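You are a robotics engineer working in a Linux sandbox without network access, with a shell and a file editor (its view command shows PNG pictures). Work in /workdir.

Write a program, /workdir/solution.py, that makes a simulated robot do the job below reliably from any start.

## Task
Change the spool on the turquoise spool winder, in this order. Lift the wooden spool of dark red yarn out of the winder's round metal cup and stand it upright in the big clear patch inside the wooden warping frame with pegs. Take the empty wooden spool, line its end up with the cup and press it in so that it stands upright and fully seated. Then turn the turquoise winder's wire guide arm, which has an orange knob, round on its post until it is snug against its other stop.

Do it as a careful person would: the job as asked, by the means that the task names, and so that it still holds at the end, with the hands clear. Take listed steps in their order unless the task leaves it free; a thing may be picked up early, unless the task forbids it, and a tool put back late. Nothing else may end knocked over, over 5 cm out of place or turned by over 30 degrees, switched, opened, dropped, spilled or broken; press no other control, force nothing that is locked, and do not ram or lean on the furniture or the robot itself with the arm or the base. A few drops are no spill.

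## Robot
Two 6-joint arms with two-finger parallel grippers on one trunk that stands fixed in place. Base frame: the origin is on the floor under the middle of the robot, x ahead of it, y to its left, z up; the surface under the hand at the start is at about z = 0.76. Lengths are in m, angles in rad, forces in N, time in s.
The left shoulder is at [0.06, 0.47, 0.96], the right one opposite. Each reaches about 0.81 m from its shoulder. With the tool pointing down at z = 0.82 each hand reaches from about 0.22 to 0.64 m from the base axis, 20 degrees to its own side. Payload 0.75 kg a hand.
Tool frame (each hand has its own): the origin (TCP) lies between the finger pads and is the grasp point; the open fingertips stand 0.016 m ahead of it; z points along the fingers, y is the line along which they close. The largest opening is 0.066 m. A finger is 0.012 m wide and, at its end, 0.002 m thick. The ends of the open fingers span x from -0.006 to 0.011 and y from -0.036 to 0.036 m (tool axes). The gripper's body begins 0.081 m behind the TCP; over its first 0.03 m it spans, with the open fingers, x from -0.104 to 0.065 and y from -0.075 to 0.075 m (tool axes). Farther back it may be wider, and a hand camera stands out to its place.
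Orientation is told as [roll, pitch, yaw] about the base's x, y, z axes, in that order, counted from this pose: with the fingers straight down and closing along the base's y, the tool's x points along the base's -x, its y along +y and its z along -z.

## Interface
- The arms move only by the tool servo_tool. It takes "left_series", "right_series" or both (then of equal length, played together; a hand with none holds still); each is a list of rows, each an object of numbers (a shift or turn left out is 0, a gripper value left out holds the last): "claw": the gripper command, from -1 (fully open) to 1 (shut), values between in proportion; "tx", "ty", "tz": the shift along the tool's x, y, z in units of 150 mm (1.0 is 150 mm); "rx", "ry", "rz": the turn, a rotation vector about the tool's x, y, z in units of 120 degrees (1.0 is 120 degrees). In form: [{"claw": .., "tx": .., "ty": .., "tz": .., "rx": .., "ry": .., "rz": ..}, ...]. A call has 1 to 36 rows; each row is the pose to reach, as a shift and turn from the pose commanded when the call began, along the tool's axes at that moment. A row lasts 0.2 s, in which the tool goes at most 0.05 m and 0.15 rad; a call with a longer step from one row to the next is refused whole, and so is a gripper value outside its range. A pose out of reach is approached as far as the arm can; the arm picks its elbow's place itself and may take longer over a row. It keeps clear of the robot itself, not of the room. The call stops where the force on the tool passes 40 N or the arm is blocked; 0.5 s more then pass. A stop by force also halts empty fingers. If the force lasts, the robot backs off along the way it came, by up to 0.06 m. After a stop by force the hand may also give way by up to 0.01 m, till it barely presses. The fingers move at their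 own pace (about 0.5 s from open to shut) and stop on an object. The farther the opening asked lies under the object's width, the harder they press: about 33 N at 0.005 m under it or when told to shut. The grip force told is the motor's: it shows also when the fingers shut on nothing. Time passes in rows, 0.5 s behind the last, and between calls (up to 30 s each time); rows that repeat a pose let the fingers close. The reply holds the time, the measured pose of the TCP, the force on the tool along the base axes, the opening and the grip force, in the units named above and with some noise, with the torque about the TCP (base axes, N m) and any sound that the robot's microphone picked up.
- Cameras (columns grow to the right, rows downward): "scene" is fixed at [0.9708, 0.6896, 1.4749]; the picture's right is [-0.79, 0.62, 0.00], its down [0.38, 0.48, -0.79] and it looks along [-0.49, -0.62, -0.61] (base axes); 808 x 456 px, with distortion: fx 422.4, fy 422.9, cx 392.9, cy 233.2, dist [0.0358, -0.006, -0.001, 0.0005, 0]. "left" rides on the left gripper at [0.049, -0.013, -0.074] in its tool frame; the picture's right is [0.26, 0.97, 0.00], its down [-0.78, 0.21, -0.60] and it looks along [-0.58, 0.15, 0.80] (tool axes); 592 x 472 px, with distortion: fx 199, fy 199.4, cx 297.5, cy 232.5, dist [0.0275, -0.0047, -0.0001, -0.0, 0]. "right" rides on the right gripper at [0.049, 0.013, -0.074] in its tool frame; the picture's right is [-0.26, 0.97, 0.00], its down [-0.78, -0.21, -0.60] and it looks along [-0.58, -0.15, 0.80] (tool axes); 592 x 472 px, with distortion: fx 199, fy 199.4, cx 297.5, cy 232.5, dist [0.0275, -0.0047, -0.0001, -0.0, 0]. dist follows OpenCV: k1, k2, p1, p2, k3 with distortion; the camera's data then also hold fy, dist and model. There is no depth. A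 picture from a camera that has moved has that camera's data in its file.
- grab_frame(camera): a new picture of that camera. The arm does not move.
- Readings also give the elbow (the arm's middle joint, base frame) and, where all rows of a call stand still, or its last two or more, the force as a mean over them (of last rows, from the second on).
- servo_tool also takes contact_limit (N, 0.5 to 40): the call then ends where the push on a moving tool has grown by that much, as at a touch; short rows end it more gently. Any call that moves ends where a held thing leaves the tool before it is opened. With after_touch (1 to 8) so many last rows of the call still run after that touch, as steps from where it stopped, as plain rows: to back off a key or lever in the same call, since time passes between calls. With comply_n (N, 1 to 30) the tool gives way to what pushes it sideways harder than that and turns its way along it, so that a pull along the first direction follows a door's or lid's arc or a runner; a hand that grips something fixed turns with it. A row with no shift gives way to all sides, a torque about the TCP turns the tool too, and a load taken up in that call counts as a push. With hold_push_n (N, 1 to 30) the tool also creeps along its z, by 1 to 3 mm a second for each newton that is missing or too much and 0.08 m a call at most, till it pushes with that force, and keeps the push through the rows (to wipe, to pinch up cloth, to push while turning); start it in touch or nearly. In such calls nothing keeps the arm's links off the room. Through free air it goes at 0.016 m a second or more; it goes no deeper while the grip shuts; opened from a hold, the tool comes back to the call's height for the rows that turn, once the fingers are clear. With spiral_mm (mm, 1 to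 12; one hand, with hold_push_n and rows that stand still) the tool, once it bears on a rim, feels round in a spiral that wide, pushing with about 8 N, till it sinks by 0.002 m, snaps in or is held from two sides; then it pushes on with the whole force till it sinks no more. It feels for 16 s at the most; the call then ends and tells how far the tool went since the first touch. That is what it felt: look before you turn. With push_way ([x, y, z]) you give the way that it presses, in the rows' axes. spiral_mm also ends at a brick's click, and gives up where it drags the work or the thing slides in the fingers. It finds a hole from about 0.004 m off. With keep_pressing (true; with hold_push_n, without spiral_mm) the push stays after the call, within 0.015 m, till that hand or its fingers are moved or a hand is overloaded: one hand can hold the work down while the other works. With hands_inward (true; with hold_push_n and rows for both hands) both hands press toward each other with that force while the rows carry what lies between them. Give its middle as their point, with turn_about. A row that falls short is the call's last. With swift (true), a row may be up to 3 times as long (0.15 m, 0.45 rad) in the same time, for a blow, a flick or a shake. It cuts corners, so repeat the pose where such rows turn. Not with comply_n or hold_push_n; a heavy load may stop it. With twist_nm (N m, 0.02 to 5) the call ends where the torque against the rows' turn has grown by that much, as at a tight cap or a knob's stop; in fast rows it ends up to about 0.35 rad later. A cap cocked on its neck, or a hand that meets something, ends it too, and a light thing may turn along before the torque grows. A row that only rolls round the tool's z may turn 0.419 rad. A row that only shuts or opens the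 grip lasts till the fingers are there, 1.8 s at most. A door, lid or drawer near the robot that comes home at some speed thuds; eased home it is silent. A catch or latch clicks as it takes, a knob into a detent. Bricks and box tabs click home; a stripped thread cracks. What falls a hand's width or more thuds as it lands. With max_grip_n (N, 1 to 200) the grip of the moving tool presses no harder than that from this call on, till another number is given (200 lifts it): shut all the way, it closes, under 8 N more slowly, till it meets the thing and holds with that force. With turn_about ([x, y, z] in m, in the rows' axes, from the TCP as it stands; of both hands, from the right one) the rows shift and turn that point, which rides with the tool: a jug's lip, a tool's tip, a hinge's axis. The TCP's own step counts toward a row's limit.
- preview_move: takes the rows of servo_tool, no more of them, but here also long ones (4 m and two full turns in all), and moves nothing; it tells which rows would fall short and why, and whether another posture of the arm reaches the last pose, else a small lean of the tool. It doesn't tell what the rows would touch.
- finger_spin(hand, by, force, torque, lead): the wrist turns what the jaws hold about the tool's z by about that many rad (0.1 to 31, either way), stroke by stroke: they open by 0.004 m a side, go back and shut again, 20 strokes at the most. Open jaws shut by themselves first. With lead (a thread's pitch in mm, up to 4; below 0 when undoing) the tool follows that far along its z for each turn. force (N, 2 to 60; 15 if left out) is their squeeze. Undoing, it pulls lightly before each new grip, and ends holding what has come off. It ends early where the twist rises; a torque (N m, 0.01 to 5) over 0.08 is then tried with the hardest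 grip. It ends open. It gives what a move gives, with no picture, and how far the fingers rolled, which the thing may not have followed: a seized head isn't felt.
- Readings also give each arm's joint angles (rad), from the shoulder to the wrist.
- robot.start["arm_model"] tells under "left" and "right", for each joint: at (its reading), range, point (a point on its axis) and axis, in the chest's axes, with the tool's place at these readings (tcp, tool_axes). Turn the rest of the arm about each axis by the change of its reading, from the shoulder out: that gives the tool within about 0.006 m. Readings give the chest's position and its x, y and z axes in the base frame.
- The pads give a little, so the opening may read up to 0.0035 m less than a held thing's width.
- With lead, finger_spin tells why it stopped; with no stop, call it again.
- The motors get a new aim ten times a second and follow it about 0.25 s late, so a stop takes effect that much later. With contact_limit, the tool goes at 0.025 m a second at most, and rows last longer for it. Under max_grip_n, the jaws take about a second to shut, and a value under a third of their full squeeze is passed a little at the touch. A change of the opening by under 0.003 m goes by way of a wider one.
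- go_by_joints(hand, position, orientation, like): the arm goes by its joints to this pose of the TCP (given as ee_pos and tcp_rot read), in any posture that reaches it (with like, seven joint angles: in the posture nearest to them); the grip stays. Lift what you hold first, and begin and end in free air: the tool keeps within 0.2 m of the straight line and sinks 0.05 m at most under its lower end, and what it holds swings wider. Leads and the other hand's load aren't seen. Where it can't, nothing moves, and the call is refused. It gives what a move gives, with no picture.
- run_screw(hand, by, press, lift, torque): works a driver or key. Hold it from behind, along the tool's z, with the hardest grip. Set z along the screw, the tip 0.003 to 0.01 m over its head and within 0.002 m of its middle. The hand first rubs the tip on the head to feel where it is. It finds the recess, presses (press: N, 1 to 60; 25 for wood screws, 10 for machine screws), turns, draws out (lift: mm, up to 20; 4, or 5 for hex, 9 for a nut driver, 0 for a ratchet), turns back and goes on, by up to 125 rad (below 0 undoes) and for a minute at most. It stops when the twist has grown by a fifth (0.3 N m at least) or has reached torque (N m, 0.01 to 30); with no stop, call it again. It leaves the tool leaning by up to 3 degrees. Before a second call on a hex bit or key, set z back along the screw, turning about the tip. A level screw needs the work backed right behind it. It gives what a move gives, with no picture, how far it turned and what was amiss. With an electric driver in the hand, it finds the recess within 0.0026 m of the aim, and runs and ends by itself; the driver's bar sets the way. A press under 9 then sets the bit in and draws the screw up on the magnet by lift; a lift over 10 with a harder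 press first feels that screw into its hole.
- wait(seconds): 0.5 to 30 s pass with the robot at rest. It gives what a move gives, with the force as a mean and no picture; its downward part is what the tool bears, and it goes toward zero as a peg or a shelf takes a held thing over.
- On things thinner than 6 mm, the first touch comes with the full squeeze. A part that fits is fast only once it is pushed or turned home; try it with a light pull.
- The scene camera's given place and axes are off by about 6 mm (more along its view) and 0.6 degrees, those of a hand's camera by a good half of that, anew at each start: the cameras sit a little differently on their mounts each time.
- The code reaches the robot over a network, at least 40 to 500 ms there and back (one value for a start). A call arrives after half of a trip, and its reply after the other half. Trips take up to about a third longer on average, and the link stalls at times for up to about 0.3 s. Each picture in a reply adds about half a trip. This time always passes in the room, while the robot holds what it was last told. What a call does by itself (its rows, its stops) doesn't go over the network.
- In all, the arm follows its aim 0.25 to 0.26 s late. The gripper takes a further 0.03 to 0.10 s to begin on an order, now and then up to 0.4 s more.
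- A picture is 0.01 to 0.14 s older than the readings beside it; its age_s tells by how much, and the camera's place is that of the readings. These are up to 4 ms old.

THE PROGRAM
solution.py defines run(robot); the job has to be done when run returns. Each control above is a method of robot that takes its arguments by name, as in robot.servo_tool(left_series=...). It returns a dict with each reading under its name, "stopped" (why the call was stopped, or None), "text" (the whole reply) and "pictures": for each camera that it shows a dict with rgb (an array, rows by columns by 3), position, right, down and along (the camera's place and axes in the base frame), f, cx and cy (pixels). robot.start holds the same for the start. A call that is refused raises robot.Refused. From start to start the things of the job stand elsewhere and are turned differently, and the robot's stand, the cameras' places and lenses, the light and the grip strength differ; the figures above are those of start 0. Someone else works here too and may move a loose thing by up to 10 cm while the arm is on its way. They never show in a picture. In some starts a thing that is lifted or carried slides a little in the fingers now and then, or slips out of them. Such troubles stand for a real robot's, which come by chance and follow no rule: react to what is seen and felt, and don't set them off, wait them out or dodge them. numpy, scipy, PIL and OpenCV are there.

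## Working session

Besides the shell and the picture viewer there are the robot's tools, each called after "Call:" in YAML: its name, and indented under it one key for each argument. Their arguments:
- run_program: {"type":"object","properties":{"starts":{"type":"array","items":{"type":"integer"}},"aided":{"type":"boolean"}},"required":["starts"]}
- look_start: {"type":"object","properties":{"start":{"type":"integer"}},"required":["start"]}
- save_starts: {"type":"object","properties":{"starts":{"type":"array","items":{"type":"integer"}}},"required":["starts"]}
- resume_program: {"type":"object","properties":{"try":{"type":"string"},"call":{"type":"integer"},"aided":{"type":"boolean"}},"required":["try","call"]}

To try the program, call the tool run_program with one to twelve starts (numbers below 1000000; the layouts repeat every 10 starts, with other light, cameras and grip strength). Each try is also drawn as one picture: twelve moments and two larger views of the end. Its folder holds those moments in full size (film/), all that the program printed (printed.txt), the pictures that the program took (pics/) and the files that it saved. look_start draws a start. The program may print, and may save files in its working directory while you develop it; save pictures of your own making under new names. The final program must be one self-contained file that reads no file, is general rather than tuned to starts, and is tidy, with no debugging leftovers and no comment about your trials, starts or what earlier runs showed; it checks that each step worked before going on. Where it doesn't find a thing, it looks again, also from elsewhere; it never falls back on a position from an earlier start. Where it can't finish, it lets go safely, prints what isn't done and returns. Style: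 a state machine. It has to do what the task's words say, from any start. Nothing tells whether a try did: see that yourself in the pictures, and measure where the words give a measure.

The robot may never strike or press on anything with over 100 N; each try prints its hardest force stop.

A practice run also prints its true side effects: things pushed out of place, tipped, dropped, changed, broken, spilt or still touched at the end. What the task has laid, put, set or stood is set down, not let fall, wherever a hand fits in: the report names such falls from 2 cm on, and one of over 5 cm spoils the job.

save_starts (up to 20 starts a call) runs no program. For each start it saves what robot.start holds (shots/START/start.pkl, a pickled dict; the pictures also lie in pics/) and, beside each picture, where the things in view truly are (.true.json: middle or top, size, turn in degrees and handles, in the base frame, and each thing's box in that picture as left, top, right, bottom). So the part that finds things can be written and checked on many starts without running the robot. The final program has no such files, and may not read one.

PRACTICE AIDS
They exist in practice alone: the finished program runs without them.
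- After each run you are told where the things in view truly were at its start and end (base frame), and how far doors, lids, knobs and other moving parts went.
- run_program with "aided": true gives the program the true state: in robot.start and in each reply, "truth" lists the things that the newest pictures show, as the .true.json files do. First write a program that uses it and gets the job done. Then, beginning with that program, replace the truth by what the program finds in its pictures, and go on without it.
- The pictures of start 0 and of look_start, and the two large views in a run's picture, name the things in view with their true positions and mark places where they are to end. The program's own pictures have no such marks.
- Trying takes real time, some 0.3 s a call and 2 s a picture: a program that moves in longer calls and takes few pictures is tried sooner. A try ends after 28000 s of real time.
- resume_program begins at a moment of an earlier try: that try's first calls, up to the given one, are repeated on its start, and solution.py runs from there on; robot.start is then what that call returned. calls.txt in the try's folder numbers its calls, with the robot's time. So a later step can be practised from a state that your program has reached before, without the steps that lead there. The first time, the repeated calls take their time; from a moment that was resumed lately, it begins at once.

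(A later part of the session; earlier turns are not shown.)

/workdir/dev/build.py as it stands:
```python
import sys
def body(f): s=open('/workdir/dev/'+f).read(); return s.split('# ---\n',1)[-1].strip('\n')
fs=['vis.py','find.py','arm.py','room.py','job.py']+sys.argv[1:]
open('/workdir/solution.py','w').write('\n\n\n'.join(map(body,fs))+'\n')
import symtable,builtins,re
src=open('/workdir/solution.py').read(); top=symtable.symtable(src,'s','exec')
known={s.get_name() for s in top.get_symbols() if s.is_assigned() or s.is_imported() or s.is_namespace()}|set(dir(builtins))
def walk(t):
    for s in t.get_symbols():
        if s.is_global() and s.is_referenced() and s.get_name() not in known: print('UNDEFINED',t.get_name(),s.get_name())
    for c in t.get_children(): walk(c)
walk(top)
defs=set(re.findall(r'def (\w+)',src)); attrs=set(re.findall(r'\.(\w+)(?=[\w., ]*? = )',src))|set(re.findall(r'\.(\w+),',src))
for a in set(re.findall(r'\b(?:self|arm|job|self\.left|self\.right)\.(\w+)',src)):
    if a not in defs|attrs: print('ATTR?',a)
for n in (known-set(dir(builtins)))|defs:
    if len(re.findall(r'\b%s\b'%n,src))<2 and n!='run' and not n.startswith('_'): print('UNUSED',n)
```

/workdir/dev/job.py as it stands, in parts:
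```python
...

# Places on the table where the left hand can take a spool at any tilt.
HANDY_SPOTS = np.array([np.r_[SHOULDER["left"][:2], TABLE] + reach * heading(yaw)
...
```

```bash
cd /workdir/dev; export OMP_NUM_THREADS=1; sed -i 's/# Places on the table where the left hand can take a spool at any tilt./# Places on the table within easy reach of the left hand./' job.py; python3 build.py; cp ../solution.py sol_v6_clean.py; cp job.py job_v6.py; md5sum ../solution.py
```

```text
f6975311df0a597fc5af65de6226f713  ../solution.py
```

Call:
run_program:
  starts: [401,402,403,404,405,406,407,408,409,410]

```text
start 401: the program ran to its end; ended at 211 s after 93 calls; force stops 0; side effects: none; picture: runs/031_start401/film.png
truly, at the start (base frame, m): full spool middle [0.43, -0.08, 0.887], turned -90.0 degrees; space inside the warping board top [0.7, 0.32, 0.76], turned -90.0 degrees; empty spool middle [0.319, 0.22, 0.811], turned -79.0 degrees; spool winder chuck top [0.43, -0.08, 0.836], turned -90.0 degrees; spool winder guide arm middle [0.405, -0.185, 0.89], turned to 0.0 degrees (shut 0.0, open 75.0); spool winder run key middle [0.32, -0.12, 0.824], slid to -0.0 (shut 0.0, open 0.002); counter zero key middle [0.32, -0.055, 0.824], slid to -0.0 (shut 0.0, open 0.002); spool winder chuck middle [0.43, -0.08, 0.835], turned to -0.0 degrees (shut 0.0, open 360.0); spool winder middle [0.39, -0.05, 0.808], turned -90.0 degrees; taut yarn hank middle [0.576, 0.2, 0.813], turned -90.0 degrees; spool winder cord middle [0.429, -0.358, 0.769]
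truly, at the end (base frame, m): full spool middle [0.712, 0.319, 0.812], turned -46.0 degrees; space inside the warping board top [0.7, 0.32, 0.76], turned -90.0 degrees; empty spool middle [0.43, -0.081, 0.887], turned -90.0 degrees; spool winder chuck top [0.43, -0.08, 0.836], turned -90.0 degrees; spool winder guide arm middle [0.387, -0.161, 0.89], turned to 75.0 degrees (shut 0.0, open 75.0); spool winder cord middle [0.429, -0.358, 0.769]; spool winder plug middle [0.573, -0.42, 0.78], turned -88.0 degrees
truly, parts that move: spool winder guide arm turns from 0 (shut) to 75 (open) degrees: 0 at the start, 0 to 75 on the way, 75 at the end; spool winder run key slides from 0 (shut) to 2 (open) mm: -0 at the start, -0 to -0 on the way, -0 at the end; counter zero key slides from 0 (shut) to 2 (open) mm: -0 at the start, -0 to -0 on the way, -0 at the end; spool winder chuck turns from 0 (shut) to 360 (open) degrees: -0 at the start, -0.3 to 0.6 on the way, 0.6 at the end
Done.

start 402: the program ran to its end; ended at 194 s after 91 calls; force stops 0; side effects: none; picture: runs/031_start402/film.png
truly, at the start (base frame, m): full spool middle [0.43, -0.08, 0.887], turned -90.0 degrees; space inside the warping board top [0.7, 0.32, 0.76], turned -90.0 degrees; empty spool middle [0.319, 0.213, 0.811], turned 25.0 degrees; spool winder chuck top [0.43, -0.08, 0.836], turned -90.0 degrees; spool winder guide arm middle [0.405, -0.185, 0.89], turned to 0.0 degrees (shut 0.0, open 75.0); spool winder run key middle [0.32, -0.12, 0.824], slid to -0.0 (shut 0.0, open 0.002); counter zero key middle [0.32, -0.055, 0.824], slid to -0.0 (shut 0.0, open 0.002); spool winder chuck middle [0.43, -0.08, 0.835], turned to -0.0 degrees (shut 0.0,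 open 360.0); spool winder middle [0.39, -0.05, 0.808], turned -90.0 degrees; taut yarn hank middle [0.576, 0.2, 0.813], turned -90.0 degrees; spool winder cord middle [0.429, -0.358, 0.769]
truly, at the end (base frame, m): full spool middle [0.711, 0.32, 0.812], turned -47.0 degrees; empty spool middle [0.43, -0.082, 0.887], turned 14.0 degrees; spool winder chuck top [0.43, -0.08, 0.836], turned -90.0 degrees; spool winder guide arm middle [0.386, -0.161, 0.89], turned to 75.0 degrees (shut 0.0, open 75.0); spool winder cord middle [0.429, -0.358, 0.769]; spool winder plug middle [0.573, -0.42, 0.78], turned -88.0 degrees
truly, parts that move: spool winder guide arm turns from 0 (shut) to 75 (open) degrees: 0 at the start, 0 to 75 on the way, 75 at the end; spool winder run key slides from 0 (shut) to 2 (open) mm: -0 at the start, -0 to -0 on the way, -0 at the end; counter zero key slides from 0 (shut) to 2 (open) mm: -0 at the start, -0 to -0 on the way, -0 at the end; spool winder chuck turns from 0 (shut) to 360 (open) degrees: -0 at the start, -1.8 to -0 on the way, -1.6 at the end
Done.

start 403: the program ran to its end; ended at 203 s after 96 calls; force stops 0; side effects: none; picture: runs/031_start403/film.png
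truly, at the start (base frame, m): full spool middle [0.43, -0.08, 0.887], turned -90.0 degrees; space inside the warping board top [0.7, 0.32, 0.76], turned -90.0 degrees; empty spool middle [0.385, 0.16, 0.811], turned 101.0 degrees; spool winder chuck top [0.43, -0.08, 0.836], turned -90.0 degrees; spool winder guide arm middle [0.405, -0.185, 0.89], turned to 0.0 degrees (shut 0.0, open 75.0); counter zero key middle [0.32, -0.055, 0.824], slid to -0.0 (shut 0.0, open 0.002); spool winder chuck middle [0.43, -0.08, 0.835], turned to -0.0 degrees (shut 0.0, open 360.0); spool winder run key middle [0.32, -0.12, 0.824], slid to -0.0 (shut 0.0, open 0.002); spool winder middle [0.39, -0.05, 0.808], turned -90.0 degrees; taut yarn hank middle [0.576, 0.2, 0.813], turned -90.0 degrees; ball winder core middle [0.64, -0.58, 0.807], turned -90.0 degrees; ball winder crank middle [0.56, -1.02, 0.823], turned to 0.0 degrees (shut 0.0, open 360.0)
truly, at the end (base frame, m): full spool middle [0.71, 0.322, 0.812], turned -49.0 degrees; space inside the warping board top [0.7, 0.32, 0.76], turned -90.0 degrees; empty spool middle [0.429, -0.079, 0.887], turned 90.0 degrees; spool winder chuck top [0.43, -0.08, 0.836], turned -90.0 degrees; spool winder guide arm middle [0.387, -0.161, 0.89], turned to 75.0 degrees (shut 0.0, open 75.0); spool winder cord middle [0.429, -0.358, 0.769]; spool winder plug middle [0.573, -0.42, 0.78], turned -88.0 degrees
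truly, parts that move: spool winder guide arm turns from 0 (shut) to 75 (open) degrees: 0 at the start, 0 to 75 on the way, 75 at the end; counter zero key slides from 0 (shut) to 2 (open) mm: -0 at the start, -0 to -0 on the way, -0 at the end; spool winder chuck turns from 0 (shut) to 360 (open) degrees: -0 at the start, -0 to 1.8 on the way, 1.6 at the end; spool winder run key slides from 0 (shut) to 2 (open) mm: -0 at the start, -0 to -0 on the way, -0 at the end; ball winder crank turns from 0 (shut) to 360 (open) degrees: 0 at the start, 0 to 0 on the way, 0 at the end
Done.

start 404: the program ran to its end; ended at 213 s after 91 calls; force stops 0; side effects: none; picture: runs/031_start404/film.png
truly, at the start (base frame, m): full spool middle [0.43, -0.08, 0.887], turned -90.0 degrees; space inside the warping board top [0.7, 0.32, 0.76], turned -90.0 degrees; empty spool middle [0.39, 0.313, 0.811], turned 140.0 degrees; spool winder chuck top [0.43, -0.08, 0.836], turned -90.0 degrees; spool winder guide arm middle [0.405, -0.185, 0.89], turned to 0.0 degrees (shut 0.0, open 75.0); spool winder run key middle [0.32, -0.12, 0.824], slid to -0.0 (shut 0.0, open 0.002); counter zero key middle [0.32, -0.055, 0.824], slid to -0.0 (shut 0.0, open 0.002); spool winder chuck middle [0.43, -0.08, 0.835], turned to -0.0 degrees (shut 0.0, open 360.0); spool winder middle [0.39, -0.05, 0.808], turned -90.0 degrees; taut yarn hank middle [0.576, 0.2, 0.813], turned -90.0 degrees; spool winder cord middle [0.429, -0.358, 0.769]
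truly, at the end (base frame, m): full spool middle [0.712, 0.32, 0.812], turned -49.0 degrees; empty spool middle [0.431, -0.081, 0.887], turned 105.0 degrees; spool winder chuck top [0.43, -0.08, 0.836], turned -90.0 degrees; spool winder guide arm middle [0.386, -0.161, 0.89], turned to 75.0 degrees (shut 0.0, open 75.0); spool winder cord middle [0.429, -0.358, 0.769]; spool winder plug middle [0.573, -0.42, 0.78], turned -88.0 degrees
truly, parts that move: spool winder guide arm turns from 0 (shut) to 75 (open) degrees: 0 at the start, 0 to 75 on the way, 75 at the end; spool winder run key slides from 0 (shut) to 2 (open) mm: -0 at the start, -0 to -0 on the way, -0 at the end; counter zero key slides from 0 (shut) to 2 (open) mm: -0 at the start, -0 to -0 on the way, -0 at the end; spool winder chuck turns from 0 (shut) to 360 (open) degrees: -0 at the start, -0 to 2.2 on the way, 2.2 at the end
Done.

start 405: the program ran to its end; ended at 334 s after 146 calls; force stops 0; side effects: none; picture: runs/031_start405/film.png
truly, at the start (base frame, m): full spool middle [0.48, -0.03, 0.887], turned -90.0 degrees; space inside the warping board top [0.75, 0.37, 0.76], turned -90.0 degrees; empty spool middle [0.506, 0.367, 0.811], turned -13.0 degrees; spool winder chuck top [0.48, -0.03, 0.836], turned -90.0 degrees; spool winder guide arm middle [0.455, -0.135, 0.89], turned to 0.0 degrees (shut 0.0, open 75.0); counter zero key middle [0.37, -0.005, 0.824], slid to -0.0 (shut 0.0, open 0.002); spool winder chuck middle [0.48, -0.03, 0.835], turned to -0.0 degrees (shut 0.0, open 360.0); spool winder run key middle [0.37, -0.07, 0.824], slid to -0.0 (shut 0.0, open 0.002); spool winder middle [0.44, 0.0, 0.808], turned -90.0 degrees;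 taut yarn hank middle [0.626, 0.25, 0.813], turned -90.0 degrees; ball winder crank middle [0.61, -0.97, 0.823], turned to 0.0 degrees (shut 0.0, open 360.0)
truly, at the end (base frame, m): full spool middle [0.762, 0.373, 0.812], turned 1.0 degrees; space inside the warping board top [0.75, 0.37, 0.76], turned -90.0 degrees; empty spool middle [0.482, -0.03, 0.887], turned -50.0 degrees; spool winder chuck top [0.48, -0.03, 0.836], turned -90.0 degrees; spool winder guide arm middle [0.436, -0.111, 0.89], turned to 75.0 degrees (shut 0.0, open 75.0); spool winder cord middle [0.479, -0.308, 0.769]
truly, parts that move: spool winder guide arm turns from 0 (shut) to 75 (open) degrees: 0 at the start, 0 to 75 on the way, 75 at the end; counter zero key slides from 0 (shut) to 2 (open) mm: -0 at the start, -0 to -0 on the way, -0 at the end; spool winder chuck turns from 0 (shut) to 360 (open) degrees: -0 at the start, -0 to 1.6 on the way, 0.9 at the end; spool winder run key slides from 0 (shut) to 2 (open) mm: -0 at the start, -0 to -0 on the way, -0 at the end; ball winder crank turns from 0 (shut) to 360 (open) degrees: 0 at the start, 0 to 0 on the way, 0 at the end
stand_spool: stopped in row 9 (left hand): the held thing left the tool; the commanded pose is now the measured one
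Done.

start 406: the program ran to its end; ended at 193 s after 91 calls; force stops 0; side effects: none; picture: runs/031_start406/film.png
truly, at the start (base frame, m): full spool middle [0.48, -0.08, 0.887], turned -90.0 degrees; space inside the warping board top [0.75, 0.32, 0.76], turned -90.0 degrees; empty spool middle [0.428, 0.179, 0.811], turned -137.0 degrees; spool winder chuck top [0.48, -0.08, 0.836], turned -90.0 degrees; spool winder guide arm middle [0.455, -0.185, 0.89], turned to 0.0 degrees (shut 0.0, open 75.0); spool winder run key middle [0.37, -0.12, 0.824], slid to -0.0 (shut 0.0, open 0.002); counter zero key middle [0.37, -0.055, 0.824], slid to -0.0 (shut 0.0, open 0.002); spool winder chuck middle [0.48, -0.08, 0.835], turned to -0.0 degrees (shut 0.0, open 360.0); spool winder middle [0.44, -0.05, 0.808], turned -90.0 degrees; spool winder cord middle [0.479, -0.358, 0.769]
truly, at the end (base frame, m): full spool middle [0.759, 0.32, 0.812], turned -49.0 degrees; empty spool middle [0.478, -0.08, 0.887], turned -160.0 degrees; spool winder chuck top [0.48, -0.08, 0.836], turned -90.0 degrees; spool winder guide arm middle [0.436, -0.161, 0.89], turned to 75.0 degrees (shut 0.0, open 75.0); spool winder cord middle [0.479, -0.358, 0.769]
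truly, parts that move: spool winder guide arm turns from 0 (shut) to 75 (open) degrees: 0 at the start, 0 to 75 on the way, 75 at the end; spool winder run key slides from 0 (shut) to 2 (open) mm: -0 at the start, -0 to -0 on the way, -0 at the end; counter zero key slides from 0 (shut) to 2 (open) mm: -0 at the start, -0 to -0 on the way, -0 at the end; spool winder chuck turns from 0 (shut) to 360 (open) degrees: -0 at the start, -3.6 to 1 on the way, -3.6 at the end
Done.

start 407: the program ran to its end; ended at 217 s after 90 calls; force stops 0; side effects: none; picture: runs/031_start407/film.png
truly, at the start (base frame, m): full spool middle [0.43, -0.13, 0.887], turned -90.0 degrees; space inside the warping board top [0.7, 0.27, 0.76], turned -90.0 degrees; empty spool middle [0.387, 0.219, 0.811], turned -34.0 degrees; spool winder chuck top [0.43, -0.13, 0.836], turned -90.0 degrees; spool winder guide arm middle [0.405, -0.235, 0.89], turned to 0.0 degrees (shut 0.0, open 75.0); spool winder run key middle [0.32, -0.17, 0.824], slid to -0.0 (shut 0.0, open 0.002); counter zero key middle [0.32, -0.105, 0.824], slid to -0.0 (shut 0.0, open 0.002); spool winder chuck middle [0.43, -0.13, 0.835], turned to -0.0 degrees (shut 0.0, open 360.0); spool winder middle [0.39, -0.1, 0.808], turned -90.0 degrees; taut yarn hank middle [0.576, 0.15, 0.813], turned -90.0 degrees; spool winder cord middle [0.429, -0.408, 0.769]
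truly, at the end (base frame, m): full spool middle [0.71, 0.27, 0.812], turned -49.0 degrees; empty spool middle [0.429, -0.131, 0.887], turned -54.0 degrees; spool winder chuck top [0.43, -0.13, 0.836], turned -90.0 degrees; spool winder guide arm middle [0.387, -0.211, 0.89], turned to 75.0 degrees (shut 0.0, open 75.0); spool winder cord middle [0.429, -0.408, 0.769]; spool winder plug middle [0.573, -0.47, 0.78], turned -88.0 degrees; spool winder run key middle [0.32, -0.17, 0.824], slid to -0.0 (shut 0.0, open 0.002)
truly, parts that move: spool winder guide arm turns from 0 (shut) to 75 (open) degrees: 0 at the start, 0 to 75 on the way, 75 at the end; spool winder run key slides from 0 (shut) to 2 (open) mm: -0 at the start, -0 to -0 on the way, -0 at the end; counter zero key slides from 0 (shut) to 2 (open) mm: -0 at the start, -0 to -0 on the way, -0 at the end; spool winder chuck turns from 0 (shut) to 360 (open) degrees: -0 at the start, -0 to 5.2 on the way, 5.2 at the end
Done.

start 408: the program ran to its end; ended at 213 s after 93 calls; force stops 0; side effects: none; picture: runs/031_start408/film.png
truly, at the start (base frame, m): full spool middle [0.43, -0.13, 0.887], turned -90.0 degrees; space inside the warping board top [0.7, 0.27, 0.76], turned -90.0 degrees; empty spool middle [0.374, 0.156, 0.811], turned 177.0 degrees; spool winder chuck top [0.43, -0.13, 0.836], turned -90.0 degrees; spool winder guide arm middle [0.405, -0.235, 0.89], turned to 0.0 degrees (shut 0.0, open 75.0); spool winder run key middle [0.32, -0.17, 0.824], slid to -0.0 (shut 0.0, open 0.002); counter zero key middle [0.32, -0.105, 0.824], slid to -0.0 (shut 0.0, open 0.002); spool winder chuck middle [0.43, -0.13, 0.835], turned to -0.0 degrees (shut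 0.0, open 360.0); spool winder middle [0.39, -0.1, 0.808], turned -90.0 degrees; taut yarn hank middle [0.576, 0.15, 0.813], turned -90.0 degrees; spool winder cord middle [0.429, -0.408, 0.769]
truly, at the end (base frame, m): full spool middle [0.712, 0.272, 0.812], turned -49.0 degrees; space inside the warping board top [0.7, 0.27, 0.76], turned -90.0 degrees; empty spool middle [0.429, -0.129, 0.887], turned 162.0 degrees; spool winder chuck top [0.43, -0.13, 0.836], turned -90.0 degrees; spool winder guide arm middle [0.387, -0.211, 0.89], turned to 75.0 degrees (shut 0.0, open 75.0); spool winder cord middle [0.429, -0.408, 0.769]; spool winder plug middle [0.573, -0.47, 0.78], turned -88.0 degrees; spool winder run key middle [0.32, -0.17, 0.824], slid to -0.0 (shut 0.0, open 0.002)
truly, parts that move: spool winder guide arm turns from 0 (shut) to 75 (open) degrees: 0 at the start, 0 to 75 on the way, 75 at the end; spool winder run key slides from 0 (shut) to 2 (open) mm: -0 at the start, -0 to -0 on the way, -0 at the end; counter zero key slides from 0 (shut) to 2 (open) mm: -0 at the start, -0 to -0 on the way, -0 at the end; spool winder chuck turns from 0 (shut) to 360 (open) degrees: -0 at the start, -0 to 2.2 on the way, 2.1 at the end
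Done.

start 409: the program ran to its end; ended at 219 s after 96 calls; force stops 0; side effects: none; picture: runs/031_start409/film.png
truly, at the start (base frame, m): full spool middle [0.43, -0.03, 0.887], turned -90.0 degrees; space inside the warping board top [0.7, 0.37, 0.76], turned -90.0 degrees; empty spool middle [0.289, 0.23, 0.811], turned 59.0 degrees; spool winder chuck top [0.43, -0.03, 0.836], turned -90.0 degrees; spool winder guide arm middle [0.405, -0.135, 0.89], turned to 0.0 degrees (shut 0.0, open 75.0); counter zero key middle [0.32, -0.005, 0.824], slid to -0.0 (shut 0.0, open 0.002); spool winder run key middle [0.32, -0.07, 0.824], slid to -0.0 (shut 0.0, open 0.002); spool winder chuck middle [0.43, -0.03, 0.835], turned to -0.0 degrees (shut 0.0, open 360.0); spool winder middle [0.39, 0.0, 0.808], turned -90.0 degrees; ball winder crank middle [0.56, -0.97, 0.823], turned to 0.0 degrees (shut 0.0, open 360.0); ball winder core middle [0.64, -0.53, 0.807], turned -90.0 degrees; taut yarn hank middle [0.576, 0.25, 0.813], turned -90.0 degrees; ball winder core middle [0.7, -0.61, 0.807], turned -90.0 degrees
truly, at the end (base frame, m): full spool middle [0.712, 0.371, 0.812], turned -46.0 degrees; empty spool middle [0.43, -0.028, 0.887], turned 56.0 degrees; spool winder chuck top [0.43, -0.03, 0.836], turned -90.0 degrees; spool winder guide arm middle [0.386, -0.111, 0.89], turned to 75.0 degrees (shut 0.0, open 75.0); spool winder cord middle [0.429, -0.308, 0.769]; spool winder plug middle [0.573, -0.37, 0.78], turned -88.0 degrees
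truly, parts that move: spool winder guide arm turns from 0 (shut) to 75 (open) degrees: 0 at the start, 0 to 75 on the way, 75 at the end; counter zero key slides from 0 (shut) to 2 (open) mm: -0 at the start, -0 to -0 on the way, -0 at the end; spool winder run key slides from 0 (shut) to 2 (open) mm: -0 at the start, -0 to -0 on the way, -0 at the end; spool winder chuck turns from 0 (shut) to 360 (open) degrees: -0 at the start, -1 to 2.7 on the way, -1 at the end; ball winder crank turns from 0 (shut) to 360 (open) degrees: 0 at the start, 0 to 0 on the way, 0 at the end
Done.

start 410: the program ran to its end; ended at 198 s after 91 calls; force stops 0; side effects: none; picture: runs/031_start410/film.png
truly, at the start (base frame, m): full spool middle [0.48, -0.08, 0.887], turned -90.0 degrees; space inside the warping board top [0.75, 0.32, 0.76], turned -90.0 degrees; empty spool middle [0.391, 0.205, 0.811], turned -180.0 degrees; spool winder chuck top [0.48, -0.08, 0.836], turned -90.0 degrees; spool winder guide arm middle [0.455, -0.185, 0.89], turned to 0.0 degrees (shut 0.0, open 75.0); counter zero key middle [0.37, -0.055, 0.824], slid to -0.0 (shut 0.0, open 0.002); spool winder run key middle [0.37, -0.12, 0.824], slid to -0.0 (shut 0.0, open 0.002); spool winder middle [0.44, -0.05, 0.808], turned -90.0 degrees; spool winder chuck middle [0.48, -0.08, 0.835], turned to -0.0 degrees (shut 0.0, open 360.0)
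truly, at the end (base frame, m): full spool middle [0.762, 0.321, 0.812], turned -49.0 degrees; space inside the warping board top [0.75, 0.32, 0.76], turned -90.0 degrees; empty spool middle [0.481, -0.08, 0.887], turned 163.0 degrees; spool winder chuck top [0.48, -0.08, 0.836], turned -90.0 degrees; spool winder guide arm middle [0.436, -0.161, 0.89], turned to 75.0 degrees (shut 0.0, open 75.0); spool winder cord middle [0.479, -0.358, 0.769]
truly, parts that move: spool winder guide arm turns from 0 (shut) to 75 (open) degrees: 0 at the start, 0 to 75 on the way, 75 at the end; counter zero key slides from 0 (shut) to 2 (open) mm: -0 at the start, -0 to -0 on the way, -0 at the end; spool winder run key slides from 0 (shut) to 2 (open) mm: -0 at the start, -0 to -0 on the way, -0 at the end; spool winder chuck turns from 0 (shut) to 360 (open) degrees: -0 at the start, -0.8 to 3.1 on the way, 3.1 at the end
Done.
```

```bash
cd /workdir/runs; python3 - <<'E'
import cv2,glob,numpy as np
ims=[]
for d in sorted(glob.glob('030_*')+glob.glob('031_*')):
    im=cv2.imread(sorted(glob.glob(d+'/film/*.png'))[-1]); im=cv2.resize(im,(520,293),interpolation=cv2.INTER_AREA)
    cv2.putText(im,d[-3:],(5,22),0,0.7,(0,255,255),2); ims.append(im)
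ims.append(0*ims[0])
cv2.imwrite('/tmp/ends.png',np.vstack([np.hstack(ims[i:i+3]) for i in range(0,12,3)]))
E
cmp /workdir/solution.py 031_start410/solution.py && echo same-file
```

```text
same-file
```

View /tmp/ends.png

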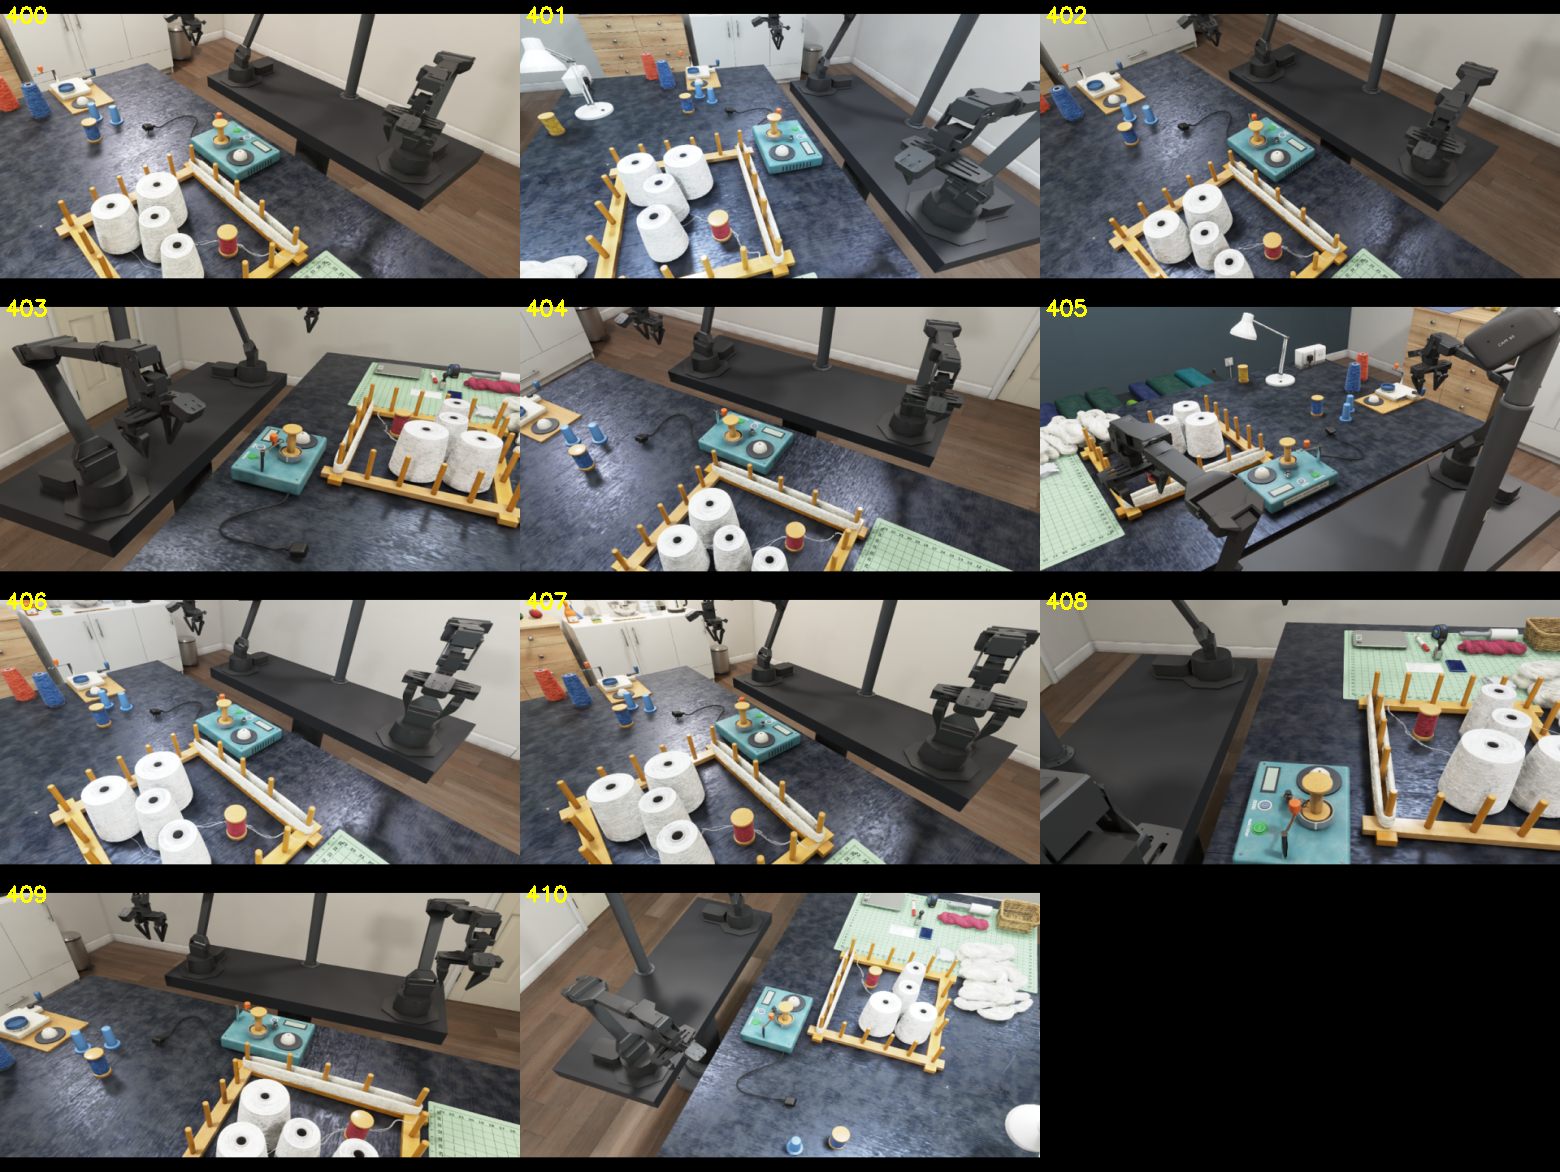

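View /workdir/runs/031_start405/film.png

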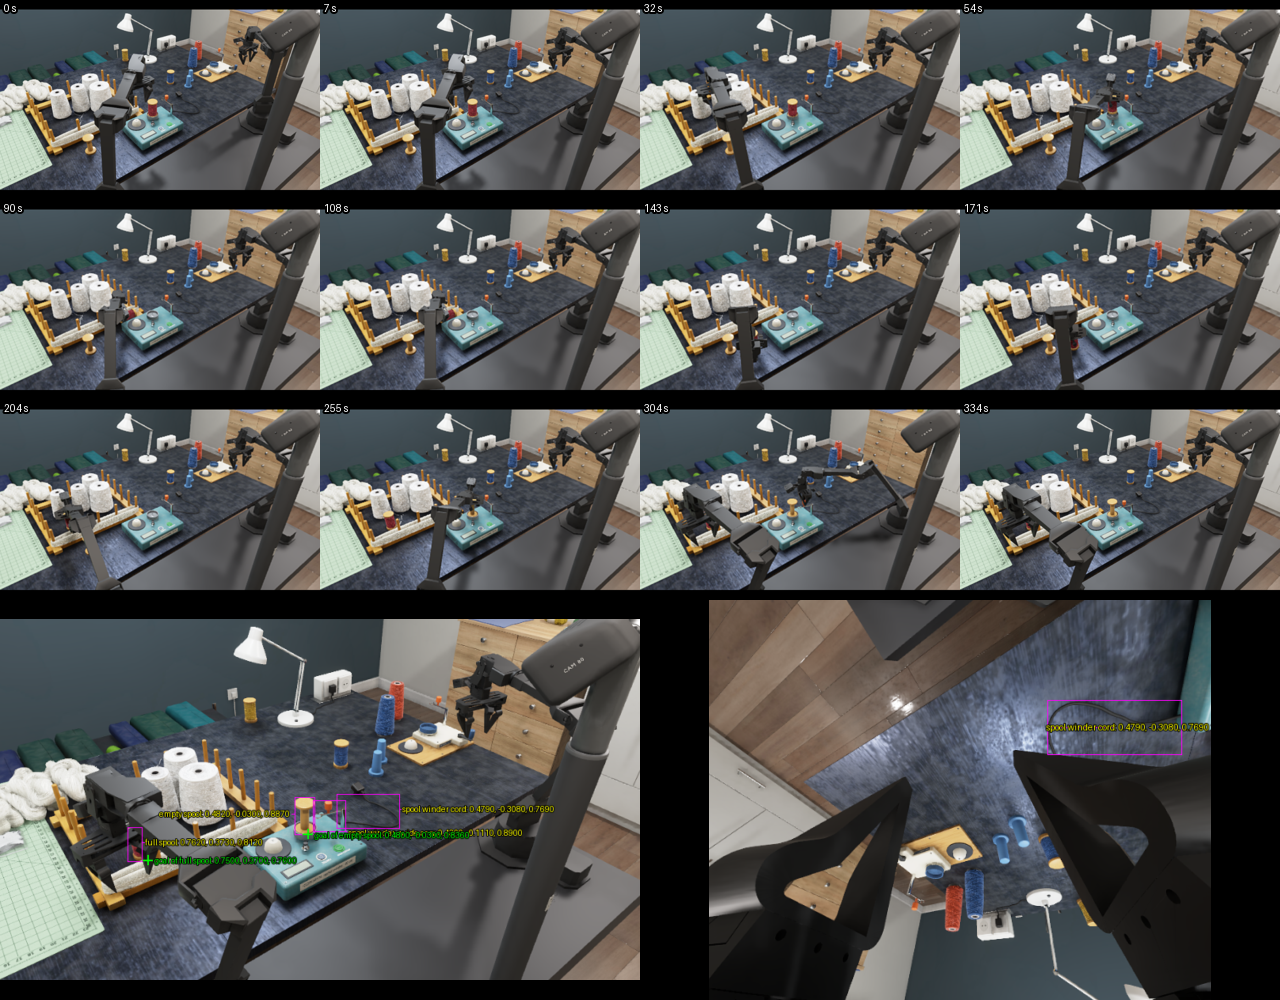

